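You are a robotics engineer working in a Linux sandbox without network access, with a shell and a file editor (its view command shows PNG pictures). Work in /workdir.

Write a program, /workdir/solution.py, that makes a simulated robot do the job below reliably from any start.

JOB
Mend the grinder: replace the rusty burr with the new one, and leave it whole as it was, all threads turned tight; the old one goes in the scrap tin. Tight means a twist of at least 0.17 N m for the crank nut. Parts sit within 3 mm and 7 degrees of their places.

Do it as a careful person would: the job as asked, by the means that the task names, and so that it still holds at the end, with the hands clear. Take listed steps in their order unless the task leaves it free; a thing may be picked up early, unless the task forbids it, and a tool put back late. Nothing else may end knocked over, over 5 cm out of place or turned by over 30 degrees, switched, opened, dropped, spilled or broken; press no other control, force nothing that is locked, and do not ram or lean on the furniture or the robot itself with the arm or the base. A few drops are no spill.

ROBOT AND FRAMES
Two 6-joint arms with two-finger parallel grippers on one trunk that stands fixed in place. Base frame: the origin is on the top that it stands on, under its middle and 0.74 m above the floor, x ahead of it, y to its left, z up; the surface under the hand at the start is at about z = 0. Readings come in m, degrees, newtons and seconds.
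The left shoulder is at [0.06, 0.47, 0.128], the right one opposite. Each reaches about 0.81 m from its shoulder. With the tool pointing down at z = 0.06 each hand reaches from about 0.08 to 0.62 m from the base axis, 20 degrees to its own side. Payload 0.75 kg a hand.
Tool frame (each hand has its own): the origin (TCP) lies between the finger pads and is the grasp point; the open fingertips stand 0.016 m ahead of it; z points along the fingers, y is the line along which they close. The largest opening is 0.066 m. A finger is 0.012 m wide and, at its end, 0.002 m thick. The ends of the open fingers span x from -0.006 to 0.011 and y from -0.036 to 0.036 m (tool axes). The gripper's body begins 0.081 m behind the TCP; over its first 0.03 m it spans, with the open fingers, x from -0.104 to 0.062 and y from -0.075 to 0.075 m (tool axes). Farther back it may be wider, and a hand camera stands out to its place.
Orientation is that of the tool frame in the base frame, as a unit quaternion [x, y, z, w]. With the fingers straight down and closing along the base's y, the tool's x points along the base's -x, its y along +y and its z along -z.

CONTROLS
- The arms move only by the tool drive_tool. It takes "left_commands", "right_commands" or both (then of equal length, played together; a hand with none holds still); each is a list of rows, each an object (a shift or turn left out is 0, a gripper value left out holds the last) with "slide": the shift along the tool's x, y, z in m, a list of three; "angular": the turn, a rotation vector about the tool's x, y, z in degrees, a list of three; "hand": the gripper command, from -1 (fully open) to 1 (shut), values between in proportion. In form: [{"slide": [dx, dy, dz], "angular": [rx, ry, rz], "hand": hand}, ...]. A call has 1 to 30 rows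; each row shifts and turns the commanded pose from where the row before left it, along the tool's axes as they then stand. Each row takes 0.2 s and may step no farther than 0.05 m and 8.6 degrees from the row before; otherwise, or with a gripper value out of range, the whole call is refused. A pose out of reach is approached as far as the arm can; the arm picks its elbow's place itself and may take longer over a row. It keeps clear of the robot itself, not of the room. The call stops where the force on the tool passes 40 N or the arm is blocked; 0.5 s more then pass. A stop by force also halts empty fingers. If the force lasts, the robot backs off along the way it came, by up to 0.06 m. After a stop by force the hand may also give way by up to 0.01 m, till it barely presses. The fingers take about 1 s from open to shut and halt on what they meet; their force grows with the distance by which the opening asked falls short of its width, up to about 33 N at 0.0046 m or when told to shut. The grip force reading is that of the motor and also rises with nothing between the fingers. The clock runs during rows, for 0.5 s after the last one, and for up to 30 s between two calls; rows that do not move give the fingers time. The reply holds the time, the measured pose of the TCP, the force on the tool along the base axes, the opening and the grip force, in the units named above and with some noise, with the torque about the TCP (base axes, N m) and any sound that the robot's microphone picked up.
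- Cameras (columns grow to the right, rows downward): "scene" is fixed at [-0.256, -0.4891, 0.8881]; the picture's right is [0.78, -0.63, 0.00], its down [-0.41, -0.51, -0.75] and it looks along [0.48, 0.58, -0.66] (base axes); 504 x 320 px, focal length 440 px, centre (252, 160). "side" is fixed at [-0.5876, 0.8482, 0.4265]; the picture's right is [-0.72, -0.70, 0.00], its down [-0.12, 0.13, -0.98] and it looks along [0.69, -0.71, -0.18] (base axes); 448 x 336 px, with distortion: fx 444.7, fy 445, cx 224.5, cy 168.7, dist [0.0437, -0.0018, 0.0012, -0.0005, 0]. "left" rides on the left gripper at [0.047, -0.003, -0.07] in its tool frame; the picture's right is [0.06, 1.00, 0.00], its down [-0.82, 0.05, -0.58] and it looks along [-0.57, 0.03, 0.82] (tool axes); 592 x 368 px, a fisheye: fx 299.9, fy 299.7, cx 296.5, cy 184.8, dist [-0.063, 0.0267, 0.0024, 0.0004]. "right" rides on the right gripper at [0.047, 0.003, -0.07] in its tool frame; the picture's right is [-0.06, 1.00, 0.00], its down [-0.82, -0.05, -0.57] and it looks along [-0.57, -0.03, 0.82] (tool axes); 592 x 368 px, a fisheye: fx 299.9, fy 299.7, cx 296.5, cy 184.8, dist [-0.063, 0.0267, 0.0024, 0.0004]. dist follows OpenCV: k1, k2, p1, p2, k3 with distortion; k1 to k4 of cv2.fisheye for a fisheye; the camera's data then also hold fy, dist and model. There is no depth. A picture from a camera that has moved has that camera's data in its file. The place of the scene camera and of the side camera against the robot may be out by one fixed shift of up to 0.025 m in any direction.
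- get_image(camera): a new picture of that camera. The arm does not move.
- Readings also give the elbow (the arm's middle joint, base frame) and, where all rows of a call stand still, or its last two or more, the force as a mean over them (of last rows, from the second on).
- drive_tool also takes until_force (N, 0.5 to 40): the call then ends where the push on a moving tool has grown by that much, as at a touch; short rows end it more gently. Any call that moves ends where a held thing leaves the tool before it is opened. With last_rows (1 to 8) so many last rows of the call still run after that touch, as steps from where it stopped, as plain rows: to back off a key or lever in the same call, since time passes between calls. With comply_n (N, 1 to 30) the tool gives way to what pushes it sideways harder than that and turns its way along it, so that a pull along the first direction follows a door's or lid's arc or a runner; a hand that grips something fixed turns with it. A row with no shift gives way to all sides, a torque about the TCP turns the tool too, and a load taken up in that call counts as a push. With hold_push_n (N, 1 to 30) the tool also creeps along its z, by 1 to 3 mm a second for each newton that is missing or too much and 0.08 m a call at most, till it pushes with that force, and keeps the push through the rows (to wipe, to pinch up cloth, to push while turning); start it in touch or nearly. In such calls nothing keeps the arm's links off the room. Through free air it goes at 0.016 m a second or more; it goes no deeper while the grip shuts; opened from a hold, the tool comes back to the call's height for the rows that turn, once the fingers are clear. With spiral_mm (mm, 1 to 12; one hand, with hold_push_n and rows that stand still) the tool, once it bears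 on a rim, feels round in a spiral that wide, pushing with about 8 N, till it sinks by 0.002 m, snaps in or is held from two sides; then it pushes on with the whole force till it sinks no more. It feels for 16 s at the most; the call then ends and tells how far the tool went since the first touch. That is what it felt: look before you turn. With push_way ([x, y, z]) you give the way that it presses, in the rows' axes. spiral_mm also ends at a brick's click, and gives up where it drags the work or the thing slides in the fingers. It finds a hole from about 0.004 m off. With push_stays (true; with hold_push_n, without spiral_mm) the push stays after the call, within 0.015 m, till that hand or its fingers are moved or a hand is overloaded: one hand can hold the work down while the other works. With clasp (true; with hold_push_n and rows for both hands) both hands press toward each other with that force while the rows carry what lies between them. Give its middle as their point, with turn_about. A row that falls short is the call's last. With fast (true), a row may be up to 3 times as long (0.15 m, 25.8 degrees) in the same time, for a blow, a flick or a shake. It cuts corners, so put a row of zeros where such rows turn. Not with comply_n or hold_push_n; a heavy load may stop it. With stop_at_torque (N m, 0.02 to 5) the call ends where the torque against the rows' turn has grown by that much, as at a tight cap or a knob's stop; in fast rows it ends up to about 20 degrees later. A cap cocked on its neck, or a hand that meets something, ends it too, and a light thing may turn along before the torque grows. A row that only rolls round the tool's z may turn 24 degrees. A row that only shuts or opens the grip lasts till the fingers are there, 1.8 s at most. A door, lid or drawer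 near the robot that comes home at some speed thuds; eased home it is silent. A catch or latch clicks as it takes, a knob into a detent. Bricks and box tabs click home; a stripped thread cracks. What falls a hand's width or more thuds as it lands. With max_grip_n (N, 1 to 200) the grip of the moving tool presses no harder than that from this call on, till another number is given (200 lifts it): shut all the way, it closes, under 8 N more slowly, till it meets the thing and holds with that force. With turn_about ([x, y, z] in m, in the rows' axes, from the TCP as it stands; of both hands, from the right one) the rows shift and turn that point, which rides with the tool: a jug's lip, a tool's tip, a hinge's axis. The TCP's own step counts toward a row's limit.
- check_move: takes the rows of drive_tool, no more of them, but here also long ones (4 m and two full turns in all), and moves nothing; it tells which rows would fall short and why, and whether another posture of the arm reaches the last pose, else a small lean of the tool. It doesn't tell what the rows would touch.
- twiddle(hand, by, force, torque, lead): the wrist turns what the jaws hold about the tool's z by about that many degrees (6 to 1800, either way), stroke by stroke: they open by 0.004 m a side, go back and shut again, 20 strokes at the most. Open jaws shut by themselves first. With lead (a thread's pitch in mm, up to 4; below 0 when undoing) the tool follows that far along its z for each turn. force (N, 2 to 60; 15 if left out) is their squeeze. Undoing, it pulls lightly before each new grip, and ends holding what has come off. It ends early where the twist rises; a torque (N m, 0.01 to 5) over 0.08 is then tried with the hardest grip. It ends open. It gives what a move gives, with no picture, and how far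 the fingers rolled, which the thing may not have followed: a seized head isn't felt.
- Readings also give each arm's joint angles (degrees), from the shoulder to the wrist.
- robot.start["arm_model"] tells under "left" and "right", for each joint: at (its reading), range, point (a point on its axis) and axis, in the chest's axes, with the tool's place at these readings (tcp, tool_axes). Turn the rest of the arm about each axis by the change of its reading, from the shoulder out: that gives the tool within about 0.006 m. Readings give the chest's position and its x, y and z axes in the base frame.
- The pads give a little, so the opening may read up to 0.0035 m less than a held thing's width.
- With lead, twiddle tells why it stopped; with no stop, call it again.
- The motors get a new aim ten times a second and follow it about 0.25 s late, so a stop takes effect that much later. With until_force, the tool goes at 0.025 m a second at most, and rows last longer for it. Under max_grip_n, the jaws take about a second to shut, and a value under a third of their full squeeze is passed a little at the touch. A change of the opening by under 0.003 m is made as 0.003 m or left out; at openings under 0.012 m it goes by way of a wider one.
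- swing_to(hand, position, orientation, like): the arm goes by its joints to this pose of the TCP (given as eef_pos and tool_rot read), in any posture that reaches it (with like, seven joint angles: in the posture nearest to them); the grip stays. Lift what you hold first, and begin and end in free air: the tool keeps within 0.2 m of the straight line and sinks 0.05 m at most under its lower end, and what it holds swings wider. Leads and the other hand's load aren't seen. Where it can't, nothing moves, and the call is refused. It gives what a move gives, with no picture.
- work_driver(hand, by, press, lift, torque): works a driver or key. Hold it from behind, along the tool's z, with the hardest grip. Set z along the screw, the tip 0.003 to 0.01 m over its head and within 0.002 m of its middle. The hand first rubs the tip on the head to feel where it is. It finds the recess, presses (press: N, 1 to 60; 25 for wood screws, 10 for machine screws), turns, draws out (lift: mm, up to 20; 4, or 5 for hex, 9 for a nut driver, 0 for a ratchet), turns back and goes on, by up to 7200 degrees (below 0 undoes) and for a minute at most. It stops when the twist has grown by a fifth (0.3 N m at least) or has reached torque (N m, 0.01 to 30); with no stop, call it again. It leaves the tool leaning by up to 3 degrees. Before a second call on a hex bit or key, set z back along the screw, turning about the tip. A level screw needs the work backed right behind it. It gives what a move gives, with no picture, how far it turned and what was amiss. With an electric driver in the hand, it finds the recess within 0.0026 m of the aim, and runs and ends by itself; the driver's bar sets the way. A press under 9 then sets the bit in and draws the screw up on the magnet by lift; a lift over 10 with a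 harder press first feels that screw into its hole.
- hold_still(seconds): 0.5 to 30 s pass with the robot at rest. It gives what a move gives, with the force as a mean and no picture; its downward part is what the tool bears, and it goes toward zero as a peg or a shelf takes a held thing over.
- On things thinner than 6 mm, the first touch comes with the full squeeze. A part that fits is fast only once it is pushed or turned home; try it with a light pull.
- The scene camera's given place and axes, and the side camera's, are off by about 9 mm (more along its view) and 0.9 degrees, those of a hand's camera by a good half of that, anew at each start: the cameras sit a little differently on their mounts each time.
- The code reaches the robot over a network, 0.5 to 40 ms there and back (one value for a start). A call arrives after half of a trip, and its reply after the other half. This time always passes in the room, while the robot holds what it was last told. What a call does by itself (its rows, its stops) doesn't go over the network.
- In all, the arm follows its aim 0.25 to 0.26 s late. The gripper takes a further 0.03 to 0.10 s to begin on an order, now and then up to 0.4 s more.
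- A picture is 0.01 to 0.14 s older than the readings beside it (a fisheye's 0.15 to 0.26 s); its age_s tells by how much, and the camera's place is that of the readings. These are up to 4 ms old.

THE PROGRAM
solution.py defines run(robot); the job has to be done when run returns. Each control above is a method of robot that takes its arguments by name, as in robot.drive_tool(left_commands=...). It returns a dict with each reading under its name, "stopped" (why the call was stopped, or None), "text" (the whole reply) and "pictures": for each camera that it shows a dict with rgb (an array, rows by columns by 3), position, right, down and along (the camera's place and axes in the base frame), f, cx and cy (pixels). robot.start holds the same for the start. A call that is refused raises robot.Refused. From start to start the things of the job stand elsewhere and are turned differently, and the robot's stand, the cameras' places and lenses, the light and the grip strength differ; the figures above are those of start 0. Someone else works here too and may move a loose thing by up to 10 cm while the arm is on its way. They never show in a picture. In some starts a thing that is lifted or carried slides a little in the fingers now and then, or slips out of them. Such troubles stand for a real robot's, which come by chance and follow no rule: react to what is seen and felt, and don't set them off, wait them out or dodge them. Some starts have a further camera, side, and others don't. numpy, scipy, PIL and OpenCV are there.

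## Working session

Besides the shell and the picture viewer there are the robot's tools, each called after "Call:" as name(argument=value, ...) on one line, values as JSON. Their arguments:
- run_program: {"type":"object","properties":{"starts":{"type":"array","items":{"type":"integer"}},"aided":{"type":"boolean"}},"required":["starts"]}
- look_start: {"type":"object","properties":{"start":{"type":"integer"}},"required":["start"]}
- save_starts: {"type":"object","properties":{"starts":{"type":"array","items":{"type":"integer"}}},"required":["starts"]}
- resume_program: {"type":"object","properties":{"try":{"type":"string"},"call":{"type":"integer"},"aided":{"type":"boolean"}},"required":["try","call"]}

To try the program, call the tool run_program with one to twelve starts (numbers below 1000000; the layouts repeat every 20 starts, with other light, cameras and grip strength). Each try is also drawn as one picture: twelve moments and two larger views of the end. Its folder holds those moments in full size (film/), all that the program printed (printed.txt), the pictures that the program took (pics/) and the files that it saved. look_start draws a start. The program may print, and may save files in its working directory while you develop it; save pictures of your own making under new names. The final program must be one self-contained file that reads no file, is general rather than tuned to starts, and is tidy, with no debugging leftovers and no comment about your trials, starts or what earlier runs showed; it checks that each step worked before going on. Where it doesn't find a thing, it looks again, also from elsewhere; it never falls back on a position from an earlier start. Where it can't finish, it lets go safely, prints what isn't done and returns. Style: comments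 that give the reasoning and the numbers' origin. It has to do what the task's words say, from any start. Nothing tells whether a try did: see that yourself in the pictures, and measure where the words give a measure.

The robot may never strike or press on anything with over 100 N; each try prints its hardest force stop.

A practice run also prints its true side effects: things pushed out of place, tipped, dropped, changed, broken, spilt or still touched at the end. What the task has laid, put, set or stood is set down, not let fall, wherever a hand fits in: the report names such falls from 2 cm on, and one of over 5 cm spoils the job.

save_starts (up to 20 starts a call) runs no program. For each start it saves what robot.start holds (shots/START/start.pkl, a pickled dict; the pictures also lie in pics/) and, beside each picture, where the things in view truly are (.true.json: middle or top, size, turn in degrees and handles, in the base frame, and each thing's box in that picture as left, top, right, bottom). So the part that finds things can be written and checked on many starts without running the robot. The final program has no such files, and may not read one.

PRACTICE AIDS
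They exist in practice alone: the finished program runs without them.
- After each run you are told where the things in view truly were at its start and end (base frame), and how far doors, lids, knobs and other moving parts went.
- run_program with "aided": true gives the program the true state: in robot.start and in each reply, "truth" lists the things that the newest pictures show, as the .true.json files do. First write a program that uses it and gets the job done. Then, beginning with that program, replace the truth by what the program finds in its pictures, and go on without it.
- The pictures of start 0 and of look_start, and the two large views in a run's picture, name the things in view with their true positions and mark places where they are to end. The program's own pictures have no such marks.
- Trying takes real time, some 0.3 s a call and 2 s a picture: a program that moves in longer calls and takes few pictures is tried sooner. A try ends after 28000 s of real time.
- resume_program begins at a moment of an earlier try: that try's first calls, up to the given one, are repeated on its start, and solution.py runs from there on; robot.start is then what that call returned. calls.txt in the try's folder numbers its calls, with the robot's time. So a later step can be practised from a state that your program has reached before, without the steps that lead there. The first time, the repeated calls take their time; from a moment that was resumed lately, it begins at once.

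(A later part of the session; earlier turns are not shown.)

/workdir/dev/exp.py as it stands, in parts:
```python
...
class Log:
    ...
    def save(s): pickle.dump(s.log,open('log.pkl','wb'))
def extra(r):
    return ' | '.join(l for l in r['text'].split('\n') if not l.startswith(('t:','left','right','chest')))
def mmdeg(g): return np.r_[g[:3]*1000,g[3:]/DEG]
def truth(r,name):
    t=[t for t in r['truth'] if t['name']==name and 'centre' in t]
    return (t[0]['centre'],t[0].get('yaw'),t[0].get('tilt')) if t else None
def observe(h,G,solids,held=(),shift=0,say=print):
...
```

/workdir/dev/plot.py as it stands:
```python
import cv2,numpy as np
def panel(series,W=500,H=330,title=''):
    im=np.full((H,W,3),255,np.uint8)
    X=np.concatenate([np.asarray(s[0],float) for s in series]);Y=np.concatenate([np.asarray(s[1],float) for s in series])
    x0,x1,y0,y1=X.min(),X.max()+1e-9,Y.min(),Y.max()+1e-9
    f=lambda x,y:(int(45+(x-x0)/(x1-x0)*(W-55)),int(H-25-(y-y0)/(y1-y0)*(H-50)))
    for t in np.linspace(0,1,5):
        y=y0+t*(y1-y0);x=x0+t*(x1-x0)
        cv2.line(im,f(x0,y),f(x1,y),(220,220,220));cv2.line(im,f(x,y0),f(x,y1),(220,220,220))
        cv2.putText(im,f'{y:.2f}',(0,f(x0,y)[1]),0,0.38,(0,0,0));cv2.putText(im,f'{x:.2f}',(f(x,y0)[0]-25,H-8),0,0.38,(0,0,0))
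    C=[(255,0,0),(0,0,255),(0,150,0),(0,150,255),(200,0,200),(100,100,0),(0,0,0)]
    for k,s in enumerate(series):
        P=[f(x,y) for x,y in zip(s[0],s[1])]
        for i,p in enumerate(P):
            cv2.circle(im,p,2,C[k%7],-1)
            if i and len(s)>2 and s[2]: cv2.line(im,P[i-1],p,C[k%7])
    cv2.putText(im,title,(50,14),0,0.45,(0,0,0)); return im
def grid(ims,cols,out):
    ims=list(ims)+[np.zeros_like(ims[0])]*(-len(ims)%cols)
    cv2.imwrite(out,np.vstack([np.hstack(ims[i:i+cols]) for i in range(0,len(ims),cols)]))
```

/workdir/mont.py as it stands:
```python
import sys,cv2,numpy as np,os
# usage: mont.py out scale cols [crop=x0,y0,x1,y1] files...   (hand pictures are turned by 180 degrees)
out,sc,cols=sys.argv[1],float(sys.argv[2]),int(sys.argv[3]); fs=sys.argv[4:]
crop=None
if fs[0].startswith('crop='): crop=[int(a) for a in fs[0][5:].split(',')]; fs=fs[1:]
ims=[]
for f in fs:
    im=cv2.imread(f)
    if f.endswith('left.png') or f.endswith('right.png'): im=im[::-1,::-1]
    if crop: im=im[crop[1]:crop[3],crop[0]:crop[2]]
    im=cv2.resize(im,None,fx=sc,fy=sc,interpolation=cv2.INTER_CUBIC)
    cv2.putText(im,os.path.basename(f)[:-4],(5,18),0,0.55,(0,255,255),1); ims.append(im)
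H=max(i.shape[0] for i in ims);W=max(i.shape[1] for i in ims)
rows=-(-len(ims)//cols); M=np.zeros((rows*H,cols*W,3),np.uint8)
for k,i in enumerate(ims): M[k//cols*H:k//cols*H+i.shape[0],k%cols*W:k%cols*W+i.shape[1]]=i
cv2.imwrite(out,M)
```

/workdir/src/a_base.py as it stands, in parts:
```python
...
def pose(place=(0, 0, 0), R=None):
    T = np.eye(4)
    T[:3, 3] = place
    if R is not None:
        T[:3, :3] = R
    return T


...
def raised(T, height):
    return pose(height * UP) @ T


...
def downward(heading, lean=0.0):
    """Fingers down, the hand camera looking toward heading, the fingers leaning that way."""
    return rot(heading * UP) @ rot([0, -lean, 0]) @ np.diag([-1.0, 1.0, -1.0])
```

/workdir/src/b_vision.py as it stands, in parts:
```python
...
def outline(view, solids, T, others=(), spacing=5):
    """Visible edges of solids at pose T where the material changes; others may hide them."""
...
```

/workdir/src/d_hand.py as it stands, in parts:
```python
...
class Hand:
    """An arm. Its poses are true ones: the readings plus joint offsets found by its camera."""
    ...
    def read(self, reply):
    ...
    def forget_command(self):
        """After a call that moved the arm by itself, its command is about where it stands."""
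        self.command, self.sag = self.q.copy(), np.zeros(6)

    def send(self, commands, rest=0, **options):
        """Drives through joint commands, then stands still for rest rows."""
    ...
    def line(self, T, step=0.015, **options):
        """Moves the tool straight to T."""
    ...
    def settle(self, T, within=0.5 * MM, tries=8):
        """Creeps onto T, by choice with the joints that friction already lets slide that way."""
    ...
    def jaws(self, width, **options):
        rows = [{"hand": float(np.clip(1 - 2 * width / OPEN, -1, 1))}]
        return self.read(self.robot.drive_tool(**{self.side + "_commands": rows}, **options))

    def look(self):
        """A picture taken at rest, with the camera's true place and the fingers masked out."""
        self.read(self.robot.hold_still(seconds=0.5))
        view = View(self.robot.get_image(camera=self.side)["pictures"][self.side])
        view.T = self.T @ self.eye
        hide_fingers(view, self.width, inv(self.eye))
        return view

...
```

View /workdir/v/a.png

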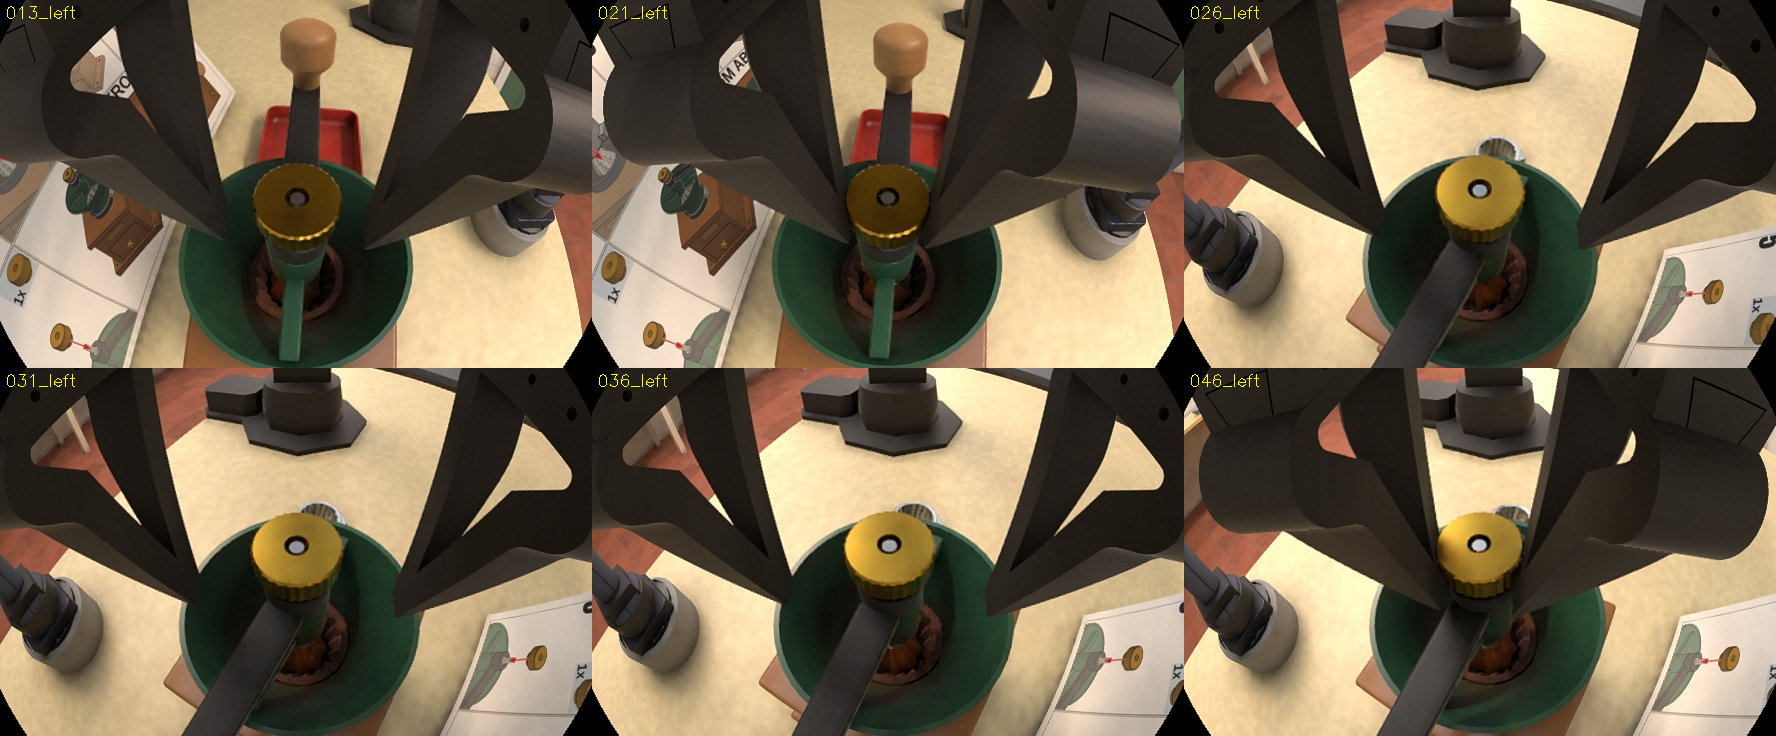

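```bash
cd /workdir; cat > /tmp/a.py <<'E'
import pickle
L=pickle.load(open('runs/007_start0/log.pkl','rb'))
for i in (16,20,24,36): print(L[i][2]['text']); print()
print(L[0][2]['arm_model']['left'])
E
python3 /tmp/a.py | grep -v '^right\|^chest'; cat runs/007_start0/printed.txt | tail -20
```

```text
t: 16.6
left_eef_pos: [0.241, 0.0988, 0.1994]
left_tool_rot: [0.709, 0.705, -0.02, 0.0]
left_wrist_force: [2.3, -8.1, 1.3]
left_mean force: [3.19, -7.59, 1.2]
left_ft_torque: [0.13, -0.11, -0.08]
left_gripper_width: 0.0238
left_gripper_force: 32.9
left_joint angles: [63.0, 10.0, 0.0, 82.6, 2.1, 86.7, -27.5]
left_elbow: [0.1099, 0.371, 0.413]
left joints allow a turn about the tool's z of: [140.0, -200.0]

t: 88.2
left_eef_pos: [0.2413, 0.0974, 0.1963]
left_tool_rot: [0.831, -0.556, -0.004, 0.023]
left_wrist_force: [-0.9, 0.8, -0.6]
left_mean force: [-0.34, 0.48, -0.11]
left_ft_torque: [-0.08, -0.04, 0.02]
left_gripper_width: 0.0661
left_gripper_force: 0.1
left_joint angles: [62.8, 10.2, 0.0, 83.0, 2.6, 85.8, 175.0]
left_elbow: [0.1111, 0.371, 0.4129]
fingers rolled: -157.0
strokes: 5

t: 155.1
left_eef_pos: [0.2418, 0.0959, 0.1928]
left_tool_rot: [0.834, -0.551, -0.009, 0.032]
left_wrist_force: [0.4, -3.7, 2.1]
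left_mean force: [0.81, -2.19, 1.9]
left_ft_torque: [0.07, 0.05, -0.08]
left_gripper_width: 0.0661
left_gripper_force: 0.0
left_joint angles: [62.3, 10.5, 0.0, 83.4, 3.7, 85.3, 175.1]
left_elbow: [0.1128, 0.3699, 0.4122]
fingers rolled: -3.0
strokes: 3

t: 374.2
left_eef_pos: [0.2431, 0.0946, 0.1947]
left_tool_rot: [0.839, -0.542, -0.025, 0.046]
left_wrist_force: [2.2, -3.5, 3.7]
left_mean force: [1.84, -3.5, 3.04]
left_ft_torque: [0.12, -0.02, 0.05]
left_gripper_width: 0.0214
left_gripper_force: 33.2
left_joint angles: [61.1, 11.5, 0.0, 81.8, 6.0, 86.8, 175.0]
left_elbow: [0.1171, 0.367, 0.4098]
fingers rolled: -2.0
strokes: 3
stopped: the arm has no room for the strokes

{'at': [48.8, -1.73, 0.01, 66.35, 0.07, 116.41, 48.65], 'range': [[-175.0, 175.0], [-104.0, 70.0], [0.0, 0.0], [2.0, 178.0], [-175.0, 175.0], [-105.0, 126.0], [-175.0, 175.0]], 'point': [[0.06, 0.47, -0.048], [0.06, 0.47, 0.0], [0.06, 0.47, 0.0], [0.0932, 0.432, 0.3017], [0.2123, 0.2961, 0.3874], [0.2718, 0.2281, 0.4303], [0.2705, 0.2295, 0.3256]], 'axis': [[0.0, 0.0, -1.0], [0.7524, 0.6587, 0.0], [0.0, 0.0, 0.0], [0.7524, 0.6587, 0.0], [-0.5952, 0.6797, -0.4286], [0.7527, 0.6584, -0.0011], [0.0126, -0.0128, 0.9998]], 'slides': [False, False, False, False, False, False, False], 'tcp': [0.2693, 0.2307, 0.2306], 'tool_axes': [[-0.9999, 0.0021, 0.0119], [0.0023, 0.9999, 0.0128], [-0.0118, 0.0128, -0.9998]]}
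```

```bash
cd /workdir; cat > solution.py <<'E'
import sys; sys.path.insert(0,'/workdir/dev')
from exp import *
def run(robot):
    R=Log(robot)
    try: main(R)
    finally: R.save()
def roll(h,to,**o):
    n=max(1,math.ceil(abs(to-h.command[5])/(20*DEG))); d=(to-h.command[5])/n
    r=h.read(h.robot.drive_tool(**{h.side+'_commands':[{'angular':[0,0,-d/DEG]}]*n+[{}]*2},**o))
    if r['stopped']: h.forget_command()
    else: h.command[5]=to
    return r
def main(R):
    say=R.say
    g=np.array(truth(R.start,'crank nut')[0]); g[2]=0; G=pose(g)
    side='left' if g[1]>0.01 or (abs(g[1])<0.01 and R.start['left_eef_pos'][1]<0.4) else 'right'; s=1 if side=='left' else -1
    h=Hand(R,side); H=-90*s*DEG; ALL=BODY+HOPPER+CRANK+NUT
    def tr(*names):
        r=R.get_image(camera=side); say('truth',[(n,truth(r,n)) for n in names])
    h.line(pose([0.25,0.25*s,0.30],downward(H/2)),0.03)
    h.line(pose(g+[0,.06*s,.25],downward(H))); observe(h,G,ALL,shift=40,say=say)
    h.line(pose(g+[0,.02*s,.23],downward(H))); observe(h,G,ALL,say=say)
    h.jaws(0.04)
    T=pose(g+[0,0,.199],downward(H)); h.line(T,0.008); observe(h,G,ALL,say=say); h.settle(T); say(mmdeg(gap(T,h.T)),h.force)
    q5=h.q[5]
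    def st(n,r): say(n,r['t'],mmdeg(gap(T,h.T)),h.q[5]/DEG,h.width,h.force,r[side+'_ft_torque'],r['stopped'],extra(r))
    r=h.jaws(0); st('shut',r)
    for k in range(6):
        st('roll',roll(h,q5+(k+1)*2*DEG))
    for k in range(8):
        r=h.jaws(0); st('shut',r)
        st('roll',roll(h,q5+150*DEG))
        st('open',h.jaws(0.036)); 
        st('back',roll(h,q5)); tr('crank nut','grinder crank')
        st('back',roll(h,q5-30*DEG))
E
```

```text
(no output)
```

Call:
run_program(starts=[0], aided=true)

```text
start 0: the program ran to its end; ended at 91 s after 70 calls; force stops 0; side effects: none; picture: runs/008_start0/film.png
truly, at the start (base frame, m): new burr middle [0.186, 0.257, 0.011], turned 46.0 degrees; grinder hopper middle [0.245, 0.1, 0.138], turned -90.0 degrees; grinder crank middle [0.245, 0.058, 0.189], turned -90.0 degrees; crank nut middle [0.245, 0.1, 0.188], turned -90.0 degrees; rusty burr middle [0.245, 0.1, 0.108], turned -90.0 degrees; scrap tin top [0.239, -0.068, 0.004], turned 89.0 degrees; grinder drawer middle [0.227, 0.1, 0.028], slid to 0.0 (shut 0.0, open 0.065); leaflet middle [0.469, 0.013, 0.133], turned -97.0 degrees
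truly, at the end (base frame, m): new burr middle [0.186, 0.257, 0.011], turned 46.0 degrees; grinder hopper middle [0.245, 0.1, 0.138], turned -90.0 degrees; grinder crank middle [0.245, 0.058, 0.189], turned -90.0 degrees; crank nut middle [0.245, 0.1, 0.192], turned -134.0 degrees; rusty burr middle [0.245, 0.1, 0.108], turned -90.0 degrees; scrap tin top [0.239, -0.068, 0.004], turned 89.0 degrees; grinder drawer middle [0.227, 0.1, 0.028], slid to 0.0 (shut 0.0, open 0.065); scrap tin middle [0.239, -0.068, 0.013], turned 89.0 degrees; leaflet middle [0.469, 0.013, 0.133], turned -97.0 degrees
truly, parts that move: grinder drawer slides from 0 (shut) to 65 (open) mm: 0 at the start, 0 to 0 on the way, 0 at the end
```

```bash
cd /workdir; cat runs/008_start0/out.txt
```

```text
[4] obs [ 3.77  1.95 -2.03  1.35 -1.51  0.99] 0.95 381
[7] obs [ 0.3  -0.12  0.16  0.06  0.04 -0.08] 0.92 353
[11] obs [ 0.22 -0.2   0.09  0.17  0.06  0.02] 0.9 286
[15] [-0.23  0.21  1.01 -0.   -0.31  0.1 ] [ 1.7 -5.1  0.4]
[16] shut 16.4 [ 0.02 -0.77  1.72 -0.51 -0.44  0.12] -27.521771110627935 0.0238 [ 2.5 -7.3  1. ] [0.13, 0.06, 0.02] None 
[17] roll 17.6 [ 0.05 -0.68  1.72 -0.51 -0.42  1.48] -26.17727281170887 0.0238 [ 1.7 -5.3 -0.4] [0.05, 0.19, -0.24] None 
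[18] roll 18.7 [ 0.04 -0.71  1.83 -0.55 -0.41  3.75] -23.912325505378217 0.0238 [ 3.2 -6.3 -0.4] [0.03, 0.22, -0.23] None 
[19] roll 19.8 [ 0.05 -0.72  1.81 -0.61 -0.48  5.62] -22.01682251117234 0.0238 [ 3.  -7.2 -0.8] [0.11, 0.19, -0.24] None 
[20] roll 20.9 [ 0.14 -0.69  1.79 -0.61 -0.46  7.54] -20.10776538351375 0.0238 [ 2.9 -6.   0. ] [0.08, 0.24, -0.18] None 
[21] roll 22.1 [ 0.12 -0.67  1.84 -0.64 -0.47  9.52] -18.121277378691865 0.0238 [ 3.5 -5.2 -0.5] [0.03, 0.27, -0.16] None 
[22] roll 23.2 [ 0.12 -0.68  1.85 -0.67 -0.44 11.45] -16.209814981730098 0.0238 [ 2.7 -6.2 -0.7] [0.02, 0.27, -0.15] None 
[23] shut 23.9 [ 0.11 -0.69  1.85 -0.66 -0.45 11.51] -16.138513931927445 0.0238 [ 3.2 -6.   0. ] [0.08, 0.23, -0.17] None 
[24] roll 26.2 [  0.17   0.58   2.34  -0.79   0.39 149.82] 122.0896061881192 0.0238 [ 2.4 -4.1  0.8] [0.2, 0.13, -0.1] None 
[25] open 27.1 [ -0.44   0.2    2.41  -0.59   0.6  149.82] 122.08669636302787 0.0358 [ 0.9 -1.9 -0.7] [-0.02, -0.06, -0.1] None 
[26] back 29.7 [ 0.46  0.24  2.59 -0.62 -0.56  0.53] -27.189616458976833 0.0358 [ 1.4 -4.4  0.4] [0.09, 0.05, 0.09] None 
[27] truth [('crank nut', ([0.245, 0.1, 0.189], 59.0, 0)), ('grinder crank', ([0.245, 0.058, 0.189], -90.0, 0))]
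[28] back 31.0 [  0.26   0.16   2.73  -0.54  -0.66 -29.44] -57.17163425273316 0.0358 [ 0.3 -1.5 -0.6] [-0.09, -0.07, 0.11] None 
[29] shut 32.3 [  0.09   0.35   2.72  -0.46  -0.67 -29.59] -57.27619258391478 0.0238 [ 1.7 -4.   0.8] [0.02, 0.14, 0.12] None 
[30] roll 35.0 [ -0.43  -0.52   2.89  -0.94   0.85 149.58] 121.92395466097197 0.0238 [ 1.5 -4.4 -0.7] [0.16, 0.16, -0.12] None 
[31] open 36.0 [ -0.37  -0.4    2.87  -0.97   0.85 149.65] 121.99082403454102 0.0358 [ 3.5 -6.1  1.6] [0.0, 0.04, -0.12] None 
[32] back 38.5 [-0.79  0.95  3.11 -0.49 -0.41  0.49] -27.16722156968662 0.0358 [-1.4  2.1 -3.2] [-0.05, -0.05, 0.07] None 
[33] truth [('crank nut', ([0.245, 0.1, 0.189], -122.0, 0)), ('grinder crank', ([0.245, 0.058, 0.189], -90.0, 0))]
[34] back 39.9 [ -0.36   0.19   3.35  -0.59  -0.7  -29.25] -56.911143746578894 0.0358 [ 1.  -1.6 -1.2] [-0.14, 0.02, 0.1] None 
[35] shut 40.8 [  0.03   0.22   3.36  -0.54  -0.79 -29.36] -57.009463396275464 0.0238 [ 1.9 -3.1 -0.8] [0.1, 0.15, 0.14] None 
[36] roll 43.5 [ -0.35  -0.46   3.72  -1.13   0.85 149.71] 122.0933189086167 0.0238 [ 1.3 -1.6 -0.3] [0.11, -0.06, -0.13] None 
[37] open 44.4 [ -0.17  -0.37   3.81  -1.15   0.86 149.82] 122.18646387327698 0.0358 [ 1.2 -3.2  0.9] [0.07, 0.13, -0.12] None 
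[38] back 46.9 [-0.31  0.58  3.85 -0.69 -0.62  0.36] -27.28156196693585 0.0358 [ 1.  -2.8  1.1] [0.07, 0.01, 0.1] None 
[39] truth [('crank nut', ([0.245, 0.1, 0.19], 57.0, 0)), ('grinder crank', ([0.245, 0.058, 0.189], -90.0, 0))]
[40] back 48.3 [ -0.25   0.1    3.92  -0.64  -0.79 -29.66] -57.311739279467865 0.0358 [ 1.7 -3.5  1.2] [0.13, 0.04, 0.09] None 
[41] shut 49.4 [ -0.11   0.08   3.91  -0.64  -0.87 -29.74] -57.377158651524404 0.0238 [ 1.3 -3.7  0.1] [0.12, 0.11, 0.03] None 
[42] roll 52.1 [ -0.34  -0.19   4.33  -1.2    0.92 149.43] 121.80200434087001 0.0238 [ 1.7 -1.1 -0.1] [0.17, 0.09, -0.14] None 
[43] open 53.0 [ -0.74   0.81   4.42  -0.93   0.63 149.95] 122.30387124675035 0.0358 [-1.6  1.8 -2.8] [-0.05, -0.08, -0.07] None 
[44] back 55.6 [-0.45  0.11  4.43 -0.9  -0.63  0.42] -27.21154627863325 0.0358 [-0.6 -3.1  2.1] [0.12, 0.06, 0.08] None 
[45] truth [('crank nut', ([0.245, 0.1, 0.19], -124.0, 0)), ('grinder crank', ([0.245, 0.058, 0.189], -90.0, 0))]
[46] back 56.9 [ -0.55   0.6    4.42  -0.63  -0.73 -29.53] -57.197259202455726 0.0358 [-0.2 -1.3  0.3] [-0.09, 0.05, 0.1] None 
[47] shut 57.9 [  0.04   0.5    4.43  -0.63  -0.88 -29.53] -57.20022462534179 0.0238 [ 1.5 -4.   0.7] [0.11, 0.08, 0.04] None 
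[48] roll 60.6 [ -0.46  -0.42   4.67  -1.19   1.11 149.73] 122.08294600720394 0.0238 [ 2.5 -4.4 -1.2] [0.15, -0.04, -0.15] None 
[49] open 61.5 [ -0.85   0.48   4.69  -0.95   0.83 149.74] 122.08214614717284 0.0356 [ 1.  -0.7 -2.4] [-0.09, -0.03, -0.1] None 
[50] back 64.0 [-0.15  0.52  4.82 -0.83 -0.71  0.55] -27.09461692587286 0.0356 [ 0.2 -2.1  0.3] [-0.01, 0.05, 0.07] None 
[51] truth [('crank nut', ([0.245, 0.1, 0.191], 55.0, 0)), ('grinder crank', ([0.245, 0.058, 0.189], -90.0, 0))]
[52] back 65.4 [ -0.14   1.02   4.82  -0.48  -0.87 -29.27] -56.9009729189174 0.0356 [ 0.  -0.3  0.6] [0.04, 0.08, 0.1] None 
[53] shut 66.3 [  0.27   0.98   4.93  -0.48  -1.02 -29.49] -57.11577251916277 0.0236 [ 0.8 -2.5  0.9] [0.0, 0.07, 0.1] None 
[54] roll 69.0 [ -0.94  -1.5    5.01  -1.44   1.41 149.93] 122.40539164800073 0.0232 [ 1.7 -3.3 -0.6] [0.11, 0.27, -0.13] None 
[55] open 69.9 [ -1.04  -1.1    4.92  -1.33   1.29 149.94] 122.40281425832819 0.0364 [ 1.2 -3.7  1.6] [-0.07, -0.06, -0.1] None 
[56] back 72.5 [-0.77 -0.    5.23 -1.02 -0.68  0.39] -27.197653425461255 0.0364 [-1.6 -0.8 -0.4] [-0.08, -0.06, 0.1] None 
[57] truth [('crank nut', ([0.245, 0.1, 0.191], -129.0, 0)), ('grinder crank', ([0.245, 0.058, 0.189], -90.0, 0))]
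[58] back 73.8 [ -0.65   0.18   5.25  -0.74  -0.98 -29.53] -57.09847040320199 0.0364 [ 0.1 -1.3  0.1] [-0.04, -0.02, 0.08] None 
[59] shut 74.9 [  0.01   0.34   5.04  -0.72  -0.97 -29.47] -57.12563172798433 0.0234 [-1.1  1.  -0.5] [-0.1, -0.06, 0.1] None 
[60] roll 77.7 [ -0.62  -0.59   5.5   -1.39   1.23 149.79] 122.20043012536105 0.0232 [ 1.5 -3.9  0.2] [0.19, 0.07, -0.14] None 
[61] open 78.6 [ -0.8   -0.2    5.5   -1.31   1.09 149.78] 122.20457273451574 0.0362 [ 0.6 -2.4  0. ] [-0.09, -0.06, -0.08] None 
[62] back 81.1 [-0.41  0.49  5.33 -0.93 -0.76  0.41] -27.20281369901003 0.0362 [ 1.1 -3.2  1.2] [0.1, 0.01, 0.11] None 
[63] truth [('crank nut', ([0.245, 0.1, 0.192], 48.0, 0)), ('grinder crank', ([0.245, 0.058, 0.189], -90.0, 0))]
[64] back 82.5 [ -0.32   0.1    5.23  -0.8   -1.01 -29.79] -57.399172451838005 0.0362 [ 1.  -3.   2.3] [0.13, -0.03, 0.08] None 
[65] shut 83.4 [ -0.22   0.18   5.23  -0.79  -1.01 -29.78] -57.40336721495144 0.0232 [-0.1 -0.6 -0.6] [0.0, -0.05, 0.07] None 
[66] roll 86.1 [ -0.28  -0.18   5.58  -1.34   1.13 149.73] 122.08411554134602 0.0232 [ 1.3 -4.5  2.5] [0.31, 0.12, -0.13] None 
[67] open 87.0 [ -0.25  -0.08   5.59  -1.36   1.1  149.76] 122.11526206733532 0.0362 [ 1.2 -3.3  1.2] [-0.02, -0.06, -0.11] None 
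[68] back 89.5 [-0.37  0.13  5.59 -1.07 -0.69  0.56] -27.098116502153136 0.0362 [ 0.8 -2.7  1.1] [0.07, 0.13, 0.09] None 
[69] truth [('crank nut', ([0.245, 0.1, 0.192], -134.0, 0)), ('grinder crank', ([0.245, 0.058, 0.189], -90.0, 0))]
[70] back 90.9 [ -0.54   0.52   5.6   -0.79  -0.86 -29.5 ] -57.16634905992152 0.0362 [-1.   1.8 -1. ] [-0.04, 0.0, 0.1] None 
```

```bash
cd /workdir; cat > dev/exp.py <<'E'
from load import *
import os,io
class Log:
    def __init__(s,robot,base=0):
        s.robot=robot; s.start=robot.start; s.Refused=robot.Refused; s.log=[('start',{},robot.start)]; s.f=open('out.txt','w'); s.base=base
    def __getattr__(s,n):
        def f(**k):
            r=getattr(s.robot,n)(**k); s.log.append((n,k,r)); return r
        return f
    def say(s,*a): print(f'[{s.base+len(s.log)-1}]',*a,file=s.f,flush=True)
    def save(s): pickle.dump(s.log,open('log.pkl','wb'))
    def check(s,name,obj):
        class P(pickle.Pickler):
            def persistent_id(p,o): return 'robot' if o is s else None
        P(open(f'ck_{name}.pkl','wb')).dump((s.base+len(s.log)-1,obj)); s.say('CHECKPOINT',name)
    def restore(s,run,name):
        class U(pickle.Unpickler):
            def persistent_load(p,i): return s
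        s.base,obj=U(open(f'/workdir/runs/{run}/ck_{name}.pkl','rb')).load(); return obj
def extra(r):
    return ' | '.join(l for l in r['text'].split('\n') if not l.startswith(('t:','left','right','chest')))
def mmdeg(g): return np.r_[g[:3]*1000,g[3:]/DEG]
def truth(r,name):
    t=[t for t in r['truth'] if t['name']==name and 'centre' in t]
    return (t[0]['centre'],t[0].get('yaw'),t[0].get('tilt')) if t else None
def observe(h,G,solids,held=(),shift=0,say=print):
    v=h.look(); others=[(s,inv(h.eye)@T) for sol,T in held for s in sol]
    f=fit(v,lambda T:outline(v,solids,T,others),inv(v.T)@G,[.01]*3+[3*DEG]*3,pivot=(0,0,.14),shift=shift,reaches=(14,9,6,4,3,2,2) if shift else (6,4,3,2,2))
    true=G@inv(f.T)@inv(h.eye); e=gap(h.T,true); say('obs',mmdeg(e),round(f.share,2),f.count)
    if f.share>0.5:
        _,J=h.fk(h.q+h.offset); W=np.diag([1/.0003**2]*3+[1/.003**2]*3)
        h.offset=h.offset+np.linalg.solve(J.T@W@J+np.eye(6)/(1.5*DEG if shift else .3*DEG)**2,J.T@W@e)
    return v,f
def roll(h,to,rise=0,**o):
    n=max(1,math.ceil(abs(to-h.command[5])/(8*DEG if rise else 20*DEG))); d=(to-h.command[5])/n
    while n>0:
        m=min(n,28); n-=m
        r=h.read(h.robot.drive_tool(**{h.side+'_commands':[{'angular':[0,0,-d/DEG]}]*m+[{}]*(2 if n==0 else 0)},**o))
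    if r['stopped']: h.forget_command()
    else: h.command[5]=to
    return r
def nudge(h,dz,**o):
    T,J=h.fk(h.command); return h.send([h.command+np.linalg.solve(J,[0,0,dz*(i+1)/3,0,0,0]) for i in range(3)],rest=2,**o)
E
cat > solution.py <<'E'
import sys; sys.path.insert(0,'/workdir/dev')
from exp import *
def run(robot):
    R=Log(robot)
    try: main(R)
    finally: R.save()
def main(R):
    say=R.say
    g=np.array(truth(R.start,'crank nut')[0]); g[2]=0; G=pose(g)
    side='left' if g[1]>0.01 or (abs(g[1])<0.01 and R.start['left_eef_pos'][1]<0.4) else 'right'; s=1 if side=='left' else -1
    h=Hand(R,side); H=-90*s*DEG; ALL=BODY+HOPPER+CRANK+NUT
    def tr(*names):
        r=R.get_image(camera=side); say('truth',[(n,truth(r,n)) for n in names])
    h.line(pose([0.25,0.25*s,0.30],downward(H/2)),0.03)
    h.line(pose(g+[0,.06*s,.25],downward(H))); observe(h,G,ALL,shift=40,say=say)
    h.line(pose(g+[0,.02*s,.23],downward(H))); observe(h,G,ALL,say=say)
    h.jaws(0.04)
    T=pose(g+[0,0,.198],downward(H)); h.line(T,0.008); observe(h,G,ALL,say=say); h.settle(T); say(mmdeg(gap(T,h.T)),h.force)
    q5=h.q[5]
    def st(n,r): say(n,r['t'],mmdeg(gap(T,h.T)),round(h.q[5]/DEG),h.width,h.force,r[side+'_ft_torque'],r['stopped'],extra(r))
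    R.check('nut0',(h,G))
    for k in range(16):
        roll(h,-160*DEG)
        h.jaws(0)
        st('roll',roll(h,160*DEG)); z=h.T[2,3]
        nudge(h,0.0009)
        if k>=3:
            st('pull',nudge(h,0.012)); tr('crank nut')
            if h.T[2,3]-z>0.004: break
            nudge(h,-0.012)
        h.jaws(0.036)
    h.line(raised(h.T,0.025),0.005); roll(h,q5); tr('crank nut'); st('up',h.reply)
    R.check('nutoff',(h,G))
E
```

```text
(no output)
```

Call:
run_program(starts=[0], aided=true)

```text
start 0: the program ran to its end; ended at 111 s after 63 calls; force stops 0; side effects: spice nut is still touched; picture: runs/009_start0/film.png
truly, at the start (base frame, m): new burr middle [0.186, 0.257, 0.011], turned 46.0 degrees; grinder hopper middle [0.245, 0.1, 0.138], turned -90.0 degrees; grinder crank middle [0.245, 0.058, 0.189], turned -90.0 degrees; crank nut middle [0.245, 0.1, 0.188], turned -90.0 degrees; rusty burr middle [0.245, 0.1, 0.108], turned -90.0 degrees; scrap tin top [0.239, -0.068, 0.004], turned 89.0 degrees; grinder drawer middle [0.227, 0.1, 0.028], slid to 0.0 (shut 0.0, open 0.065); leaflet middle [0.469, 0.013, 0.133], turned -97.0 degrees
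truly, at the end (base frame, m): new burr middle [0.186, 0.257, 0.011], turned 46.0 degrees; grinder hopper middle [0.245, 0.1, 0.138], turned -90.0 degrees; grinder crank middle [0.245, 0.058, 0.189], turned -90.0 degrees; crank nut middle [0.244, 0.109, 0.23], turned 160.0 degrees; rusty burr middle [0.245, 0.1, 0.108], turned -90.0 degrees; scrap tin top [0.239, -0.068, 0.004], turned 89.0 degrees; grinder drawer middle [0.227, 0.1, 0.028], slid to 0.0 (shut 0.0, open 0.065); leaflet middle [0.469, 0.013, 0.133], turned -97.0 degrees; scrap tin middle [0.239, -0.068, 0.013], turned 89.0 degrees
truly, parts that move: grinder drawer slides from 0 (shut) to 65 (open) mm: 0 at the start, 0 to 0 on the way, 0 at the end
```

```bash
cd /workdir; cat runs/009_start0/out.txt
```

```text
[4] obs [ 3.74  1.91 -1.95  1.38 -1.48  0.9 ] 0.93 372
[7] obs [ 0.25 -0.11  0.14  0.02  0.02  0.08] 0.93 358
[11] obs [ 0.33 -0.18  0.1   0.21 -0.02  0.1 ] 0.91 288
[15] [-0.17  0.18  1.34 -0.06 -0.2   0.11] [ 3.7 -8.9  2.9]
[15] CHECKPOINT nut0
[18] roll 22.7 [  -0.09    0.14    2.31   -0.1    -0.89 -172.15] 160 0.0232 [ 2.9 -7.1 -0.9] [0.12, -0.01, -0.09] None 
[23] roll 34.9 [  -0.19    1.5     3.51   -0.24   -0.81 -171.89] 160 0.0238 [ 1.7 -3.2  0.7] [-0.04, 0.02, -0.11] None 
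[28] roll 46.9 [  -0.45    2.54    4.53   -0.43   -0.54 -172.11] 160 0.0232 [ 1.2 -3.   1.2] [0.1, -0.14, -0.15] None 
[33] roll 58.8 [  -0.1     1.25    6.01   -0.     -1.08 -171.92] 160 0.0238 [ 0.2 -1.4 -0.4] [-0.07, -0.18, -0.14] None 
[35] pull 61.8 [   0.02    1.35    6.2    -0.64    0.38 -171.77] 160 0.0238 [ -2.4   2.6 -14.7] [-0.35, -0.15, -0.05] None 
[36] truth [('crank nut', ([0.245, 0.1, 0.192], 104.0, 0))]
[41] roll 73.8 [  -0.18    1.69    5.62   -0.22   -0.59 -171.97] 160 0.0238 [ 1.6 -4.7  0.5] [0.06, -0.02, -0.11] None 
[43] pull 76.9 [  -0.18    1.63    5.91   -0.76    0.73 -171.83] 160 0.0238 [ -3.    3.2 -20.5] [-0.32, -0.11, -0.05] None 
[44] truth [('crank nut', ([0.245, 0.1, 0.193], 63.0, 0))]
[49] roll 88.7 [  -0.27    1.76    6.31   -0.22   -0.6  -171.69] 160 0.0232 [ 2.2 -4.5  1. ] [0.0, 0.03, -0.1] None 
[51] pull 91.8 [  -0.16    1.85    6.65   -0.79    0.89 -171.59] 160 0.0232 [ -0.9   2.2 -19.3] [-0.37, -0.05, -0.1] None 
[52] truth [('crank nut', ([0.245, 0.1, 0.194], 23.0, 0))]
[57] roll 103.6 [  -0.09    2.97    7.01   -0.39   -0.61 -171.42] 160 0.0238 [ 2.3 -5.4 -0.1] [-0.12, -0.01, -0.11] None 
[59] pull 106.7 [  -1.25    5.19   16.54   -0.59    0.47 -171.23] 161 0.0238 [-0.7  1.  -5.5] [-0.12, -0.03, -0.02] None 
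[60] truth [('crank nut', ([0.244, 0.102, 0.204], -20.0, 1))]
[63] truth [('crank nut', ([0.244, 0.109, 0.23], 160.0, 1))]
[63] up 111.1 [-0.71  6.02 42.05  0.44  0.33  1.59] -27 0.0236 [-2.3  3.  -2.4] [0.02, 0.07, 0.11] None 
[63] CHECKPOINT nutoff
```

```bash
cd /workdir; cat > /tmp/a.py <<'E'
import json,glob,numpy as np,pickle
for s in range(20):
    d={}
    for f in glob.glob(f'shots/{s}/pics/*.true.json'):
        for t in json.load(open(f))['things']: d.setdefault(t['name'],t)
    st=pickle.load(open(f'shots/{s}/start.pkl','rb'))
    def p(n):
        if n not in d: return None
        t=d[n]; return np.array(t.get('centre',t.get('top'))[:2])
    def r(x): return 'None' if x is None else f"({x[0]:.3f},{x[1]:+.3f}) L{np.linalg.norm(x-[.06,.47]):.2f} R{np.linalg.norm(x-[.06,-.47]):.2f}"
    g=p('crank nut') if p('crank nut') is not None else p('grinder hopper')
    print(s,'G',r(g),'| B',r(p('new burr')),d.get('new burr',{}).get('yaw'),'| T',r(p('scrap tin')),d.get('scrap tin',{}).get('yaw'),'| Lf',p('leaflet'),d.get('leaflet',{}).get('yaw'),'side' in st['pictures'])
E
python3 /tmp/a.py
```

```text
0 G (0.245,+0.100) L0.41 R0.60 | B (0.186,+0.257) L0.25 R0.74 46.0 | T (0.239,-0.068) L0.57 R0.44 89.0 | Lf [0.469 0.013] -97.0 True
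1 G (0.245,+0.100) L0.41 R0.60 | B (0.094,+0.205) L0.27 R0.68 87.0 | T (0.185,-0.201) L0.68 R0.30 -82.0 | Lf [0.522 0.113] -80.0 True
2 G (0.195,+0.000) L0.49 R0.49 | B (0.257,+0.276) L0.28 R0.77 43.0 | T (0.273,-0.288) L0.79 R0.28 -51.0 | Lf [ 0.536 -0.053] -96.0 True
3 G (0.195,+0.100) L0.39 R0.59 | B (0.124,-0.052) L0.53 R0.42 -66.0 | T (0.121,-0.204) L0.68 R0.27 -119.0 | Lf [ 0.402 -0.009] -91.0 True
4 G (0.245,+0.000) L0.51 R0.51 | B (0.196,+0.165) L0.33 R0.65 -137.0 | T (0.132,-0.240) L0.71 R0.24 -128.0 | Lf [0.551 0.066] -92.0 True
5 G (0.295,+0.050) L0.48 R0.57 | B (0.359,+0.216) L0.39 R0.75 31.0 | T (0.410,-0.210) L0.76 R0.44 -73.0 | Lf None None True
6 G (0.195,+0.050) L0.44 R0.54 | B (0.165,+0.362) L0.15 R0.84 -178.0 | T (0.136,-0.172) L0.65 R0.31 -53.0 | Lf [0.435 0.114] -94.0 True
7 G (0.245,-0.050) L0.55 R0.46 | B (0.385,+0.011) L0.56 R0.58 -174.0 | T (0.388,-0.254) L0.79 R0.39 -89.0 | Lf None None True
8 G (0.295,+0.100) L0.44 R0.62 | B (0.279,+0.257) L0.31 R0.76 103.0 | T (0.186,-0.209) L0.69 R0.29 -67.0 | Lf [0.516 0.11 ] -88.0 True
9 G (0.245,+0.000) L0.51 R0.51 | B (0.225,+0.262) L0.27 R0.75 99.0 | T (0.320,-0.222) L0.74 R0.36 -79.0 | Lf [0.551 0.001] -75.0 True
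10 G (0.245,+0.000) L0.51 R0.51 | B (0.238,+0.152) L0.36 R0.65 -138.0 | T (0.344,-0.180) L0.71 R0.41 -114.0 | Lf None None True
11 G (0.295,+0.050) L0.48 R0.57 | B (0.219,+0.198) L0.32 R0.69 -88.0 | T (0.404,-0.145) L0.70 R0.47 -123.0 | Lf [0.532 0.181] -99.0 True
12 G (0.295,+0.000) L0.53 R0.53 | B (0.205,+0.163) L0.34 R0.65 -80.0 | T (0.240,-0.174) L0.67 R0.35 -77.0 | Lf None None True
13 G (0.245,+0.000) L0.51 R0.51 | B (0.354,+0.114) L0.46 R0.65 16.0 | T (0.298,-0.256) L0.76 R0.32 -54.0 | Lf [ 0.587 -0.075] -93.0 True
14 G (0.295,+0.050) L0.48 R0.57 | B (0.190,+0.180) L0.32 R0.66 -51.0 | T (0.230,-0.226) L0.72 R0.30 -70.0 | Lf None None True
15 G (0.295,+0.050) L0.48 R0.57 | B (0.309,+0.208) L0.36 R0.72 -171.0 | T (0.288,-0.215) L0.72 R0.34 -114.0 | Lf None None True
16 G (0.295,+0.050) L0.48 R0.57 | B (0.063,+0.240) L0.23 R0.71 -167.0 | T (0.238,-0.222) L0.71 R0.31 -111.0 | Lf [0.532 0.006] -109.0 True
17 G (0.295,-0.050) L0.57 R0.48 | B (0.239,+0.185) L0.34 R0.68 -93.0 | T (0.252,-0.255) L0.75 R0.29 -81.0 | Lf None None True
18 G (0.295,+0.150) L0.40 R0.66 | B (0.099,+0.261) L0.21 R0.73 -103.0 | T (0.347,-0.196) L0.73 R0.40 -122.0 | Lf [0.509 0.141] -102.0 True
19 G (0.245,+0.000) L0.51 R0.51 | B (0.339,+0.164) L0.41 R0.69 141.0 | T (0.262,-0.284) L0.78 R0.27 -72.0 | Lf [0.551 0.006] -72.0 True
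```

```bash
cd /workdir; P=runs/009_start0/pics; ls $P; python3 mont.py v/a.png 1 2 $(ls $P/*left.png | tail -3)
```

```text
000_left.json
000_left.png
000_right.json
000_right.png
000_scene.json
000_scene.png
000_side.json
000_side.png
005_left.json
005_left.png
008_left.json
008_left.png
013_left.json
013_left.png
046_left.json
046_left.png
057_left.json
057_left.png
067_left.json
067_left.png
078_left.json
078_left.png
082_left.json
082_left.png
```

View /workdir/v/a.png

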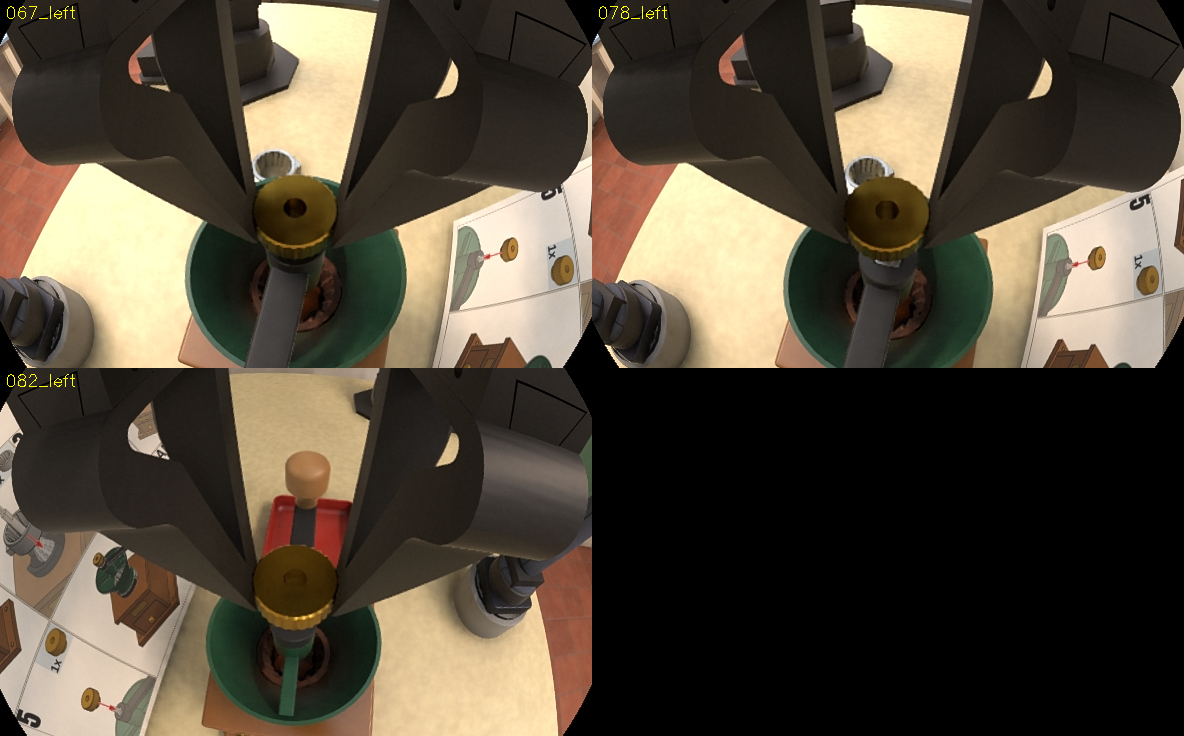

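```bash
cd /workdir; cat > solution.py <<'E'
import sys; sys.path.insert(0,'/workdir/dev')
from exp import *
def run(robot):
    R=Log(robot)
    try: main(R)
    finally: R.save()
def main(R):
    say=R.say
    h,G=R.restore('009_start0','nutoff'); g=G[:3,3]; side=h.side; H=-90*DEG
    def tr(*names):
        r=R.get_image(camera=side); say('truth',[(n,truth(r,n)) for n in names])
    def st(n,T): say(n,h.reply['t'],mmdeg(gap(T,h.T)),round(h.q[5]/DEG),h.width,h.force,h.reply['stopped'])
    def at(x,y,z,hd=H,lean=0): return pose([x,y,z],downward(hd,lean))
    def put(x,y,z,top,name,hd=H,lean=0,w=0.045):
        h.line(at(x,y,top,hd,lean),0.02); h.line(at(x,y,z+0.015,hd,lean),0.015); T=at(x,y,z,hd,lean); st('above',T); h.look()
        h.line(at(x,y,z-0.007,hd,lean),0.003); st('down',T); tr(name); h.jaws(w); h.look(); h.line(raised(h.T,0.05),0.01); tr(name); h.line(at(x,y,top,hd,lean),0.02)
    put(0.11,0.17,0.018,0.25,'crank nut')
    S=BODY+HOPPER+CRANK
    h.line(at(g[0],g[1]+.04,.24),0.02); observe(h,G,S,say=say)
    h.line(at(g[0],g[1]+.0,.215),0.01); observe(h,G,S,say=say)
    T=at(g[0],g[1],.186); h.line(T,0.008); observe(h,G,S,say=say); h.settle(T); h.jaws(0); st('shut',T); h.look()
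    R.check('crank_held',(h,G))
    for dz in (0.005,0.01,0.015,0.02,0.035):
        h.line(raised(T,dz),0.003); st('lift',raised(T,dz)); tr('grinder crank','grinder hopper')
    h.line(raised(T,0.07))
    put(0.30,0.33,0.017,0.26,'grinder crank')
    S=BODY+HOPPER
    h.line(at(g[0],g[1]+.04,.24),0.02); observe(h,G,S,say=say)
    h.line(at(g[0],g[1]+.0,.215),0.01); observe(h,G,S,say=say)
    h.line(at(g[0],g[1],.20,H+45*DEG),0.01); observe(h,G,S,say=say)
    h.line(at(g[0],g[1]+0.02,.20,H,20*DEG),0.01); observe(h,G,S,say=say)
    T=at(g[0],g[1],.166,H,10*DEG); h.line(raised(T,0.03)); h.line(T,0.008); observe(h,G,S,say=say); h.settle(T); h.jaws(0); st('shut',T); h.look()
    R.check('hopper_held',(h,G))
    for dz in (0.005,0.01,0.02,0.035,0.05,0.07,0.10):
        h.line(raised(T,dz),0.003); st('lift',raised(T,dz)); tr('rusty burr','grinder hopper')
    h.line(at(g[0],g[1]+0.05,.27,H,10*DEG)); h.look()
    h.line(at(g[0],g[1]+0.10,.27,H,10*DEG)); h.look()
    put(0.17,0.36,0.059,0.27,'grinder hopper',H,10*DEG,0.066)
    S=BODY
    for T in (at(g[0],g[1]+.07,.24),at(g[0],g[1],.22),at(g[0],g[1],.17),at(g[0],g[1],.15,H+45*DEG),at(g[0],g[1],.15,H+90*DEG),at(g[0],g[1],.14),at(g[0],g[1]+.03,.14,H,20*DEG)):
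        h.line(T,0.015); observe(h,G,S,say=say)
    R.check('bare',(h,G))
E
```

```text
(no output)
```

Call:
resume_program(try="009_start0", call=63, aided=true)

```text
start 0: the program ran to its end; ended at 248 s after 128 calls; force stops 0; side effects: spice hopper is still touched; picture: runs/010_start0/film.png
truly, at the start (base frame, m): new burr middle [0.186, 0.257, 0.011], turned 46.0 degrees; grinder hopper middle [0.245, 0.1, 0.138], turned -90.0 degrees; grinder crank middle [0.245, 0.058, 0.189], turned -90.0 degrees; crank nut middle [0.245, 0.1, 0.188], turned -90.0 degrees; rusty burr middle [0.245, 0.1, 0.108], turned -90.0 degrees; scrap tin top [0.239, -0.068, 0.004], turned 89.0 degrees; grinder drawer middle [0.227, 0.1, 0.028], slid to 0.0 (shut 0.0, open 0.065); leaflet middle [0.469, 0.013, 0.133], turned -97.0 degrees
truly, at the end (base frame, m): new burr middle [0.186, 0.257, 0.011], turned 46.0 degrees; grinder hopper middle [0.171, 0.366, 0.042], turned -75.0 degrees; grinder crank middle [0.299, 0.285, 0.02], turned -90.0 degrees; crank nut middle [0.115, 0.171, 0.007], turned 165.0 degrees; rusty burr middle [0.245, 0.1, 0.108], turned -90.0 degrees; scrap tin top [0.239, -0.068, 0.004], turned 89.0 degrees; grinder drawer middle [0.227, 0.1, 0.028], slid to 0.0 (shut 0.0, open 0.065); scrap tin middle [0.239, -0.068, 0.013], turned 89.0 degrees; leaflet middle [0.469, 0.013, 0.133], turned -97.0 degrees
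truly, parts that move: grinder drawer slides from 0 (shut) to 65 (open) mm: 0 at the start, 0 to 0 on the way, 0 at the end
```

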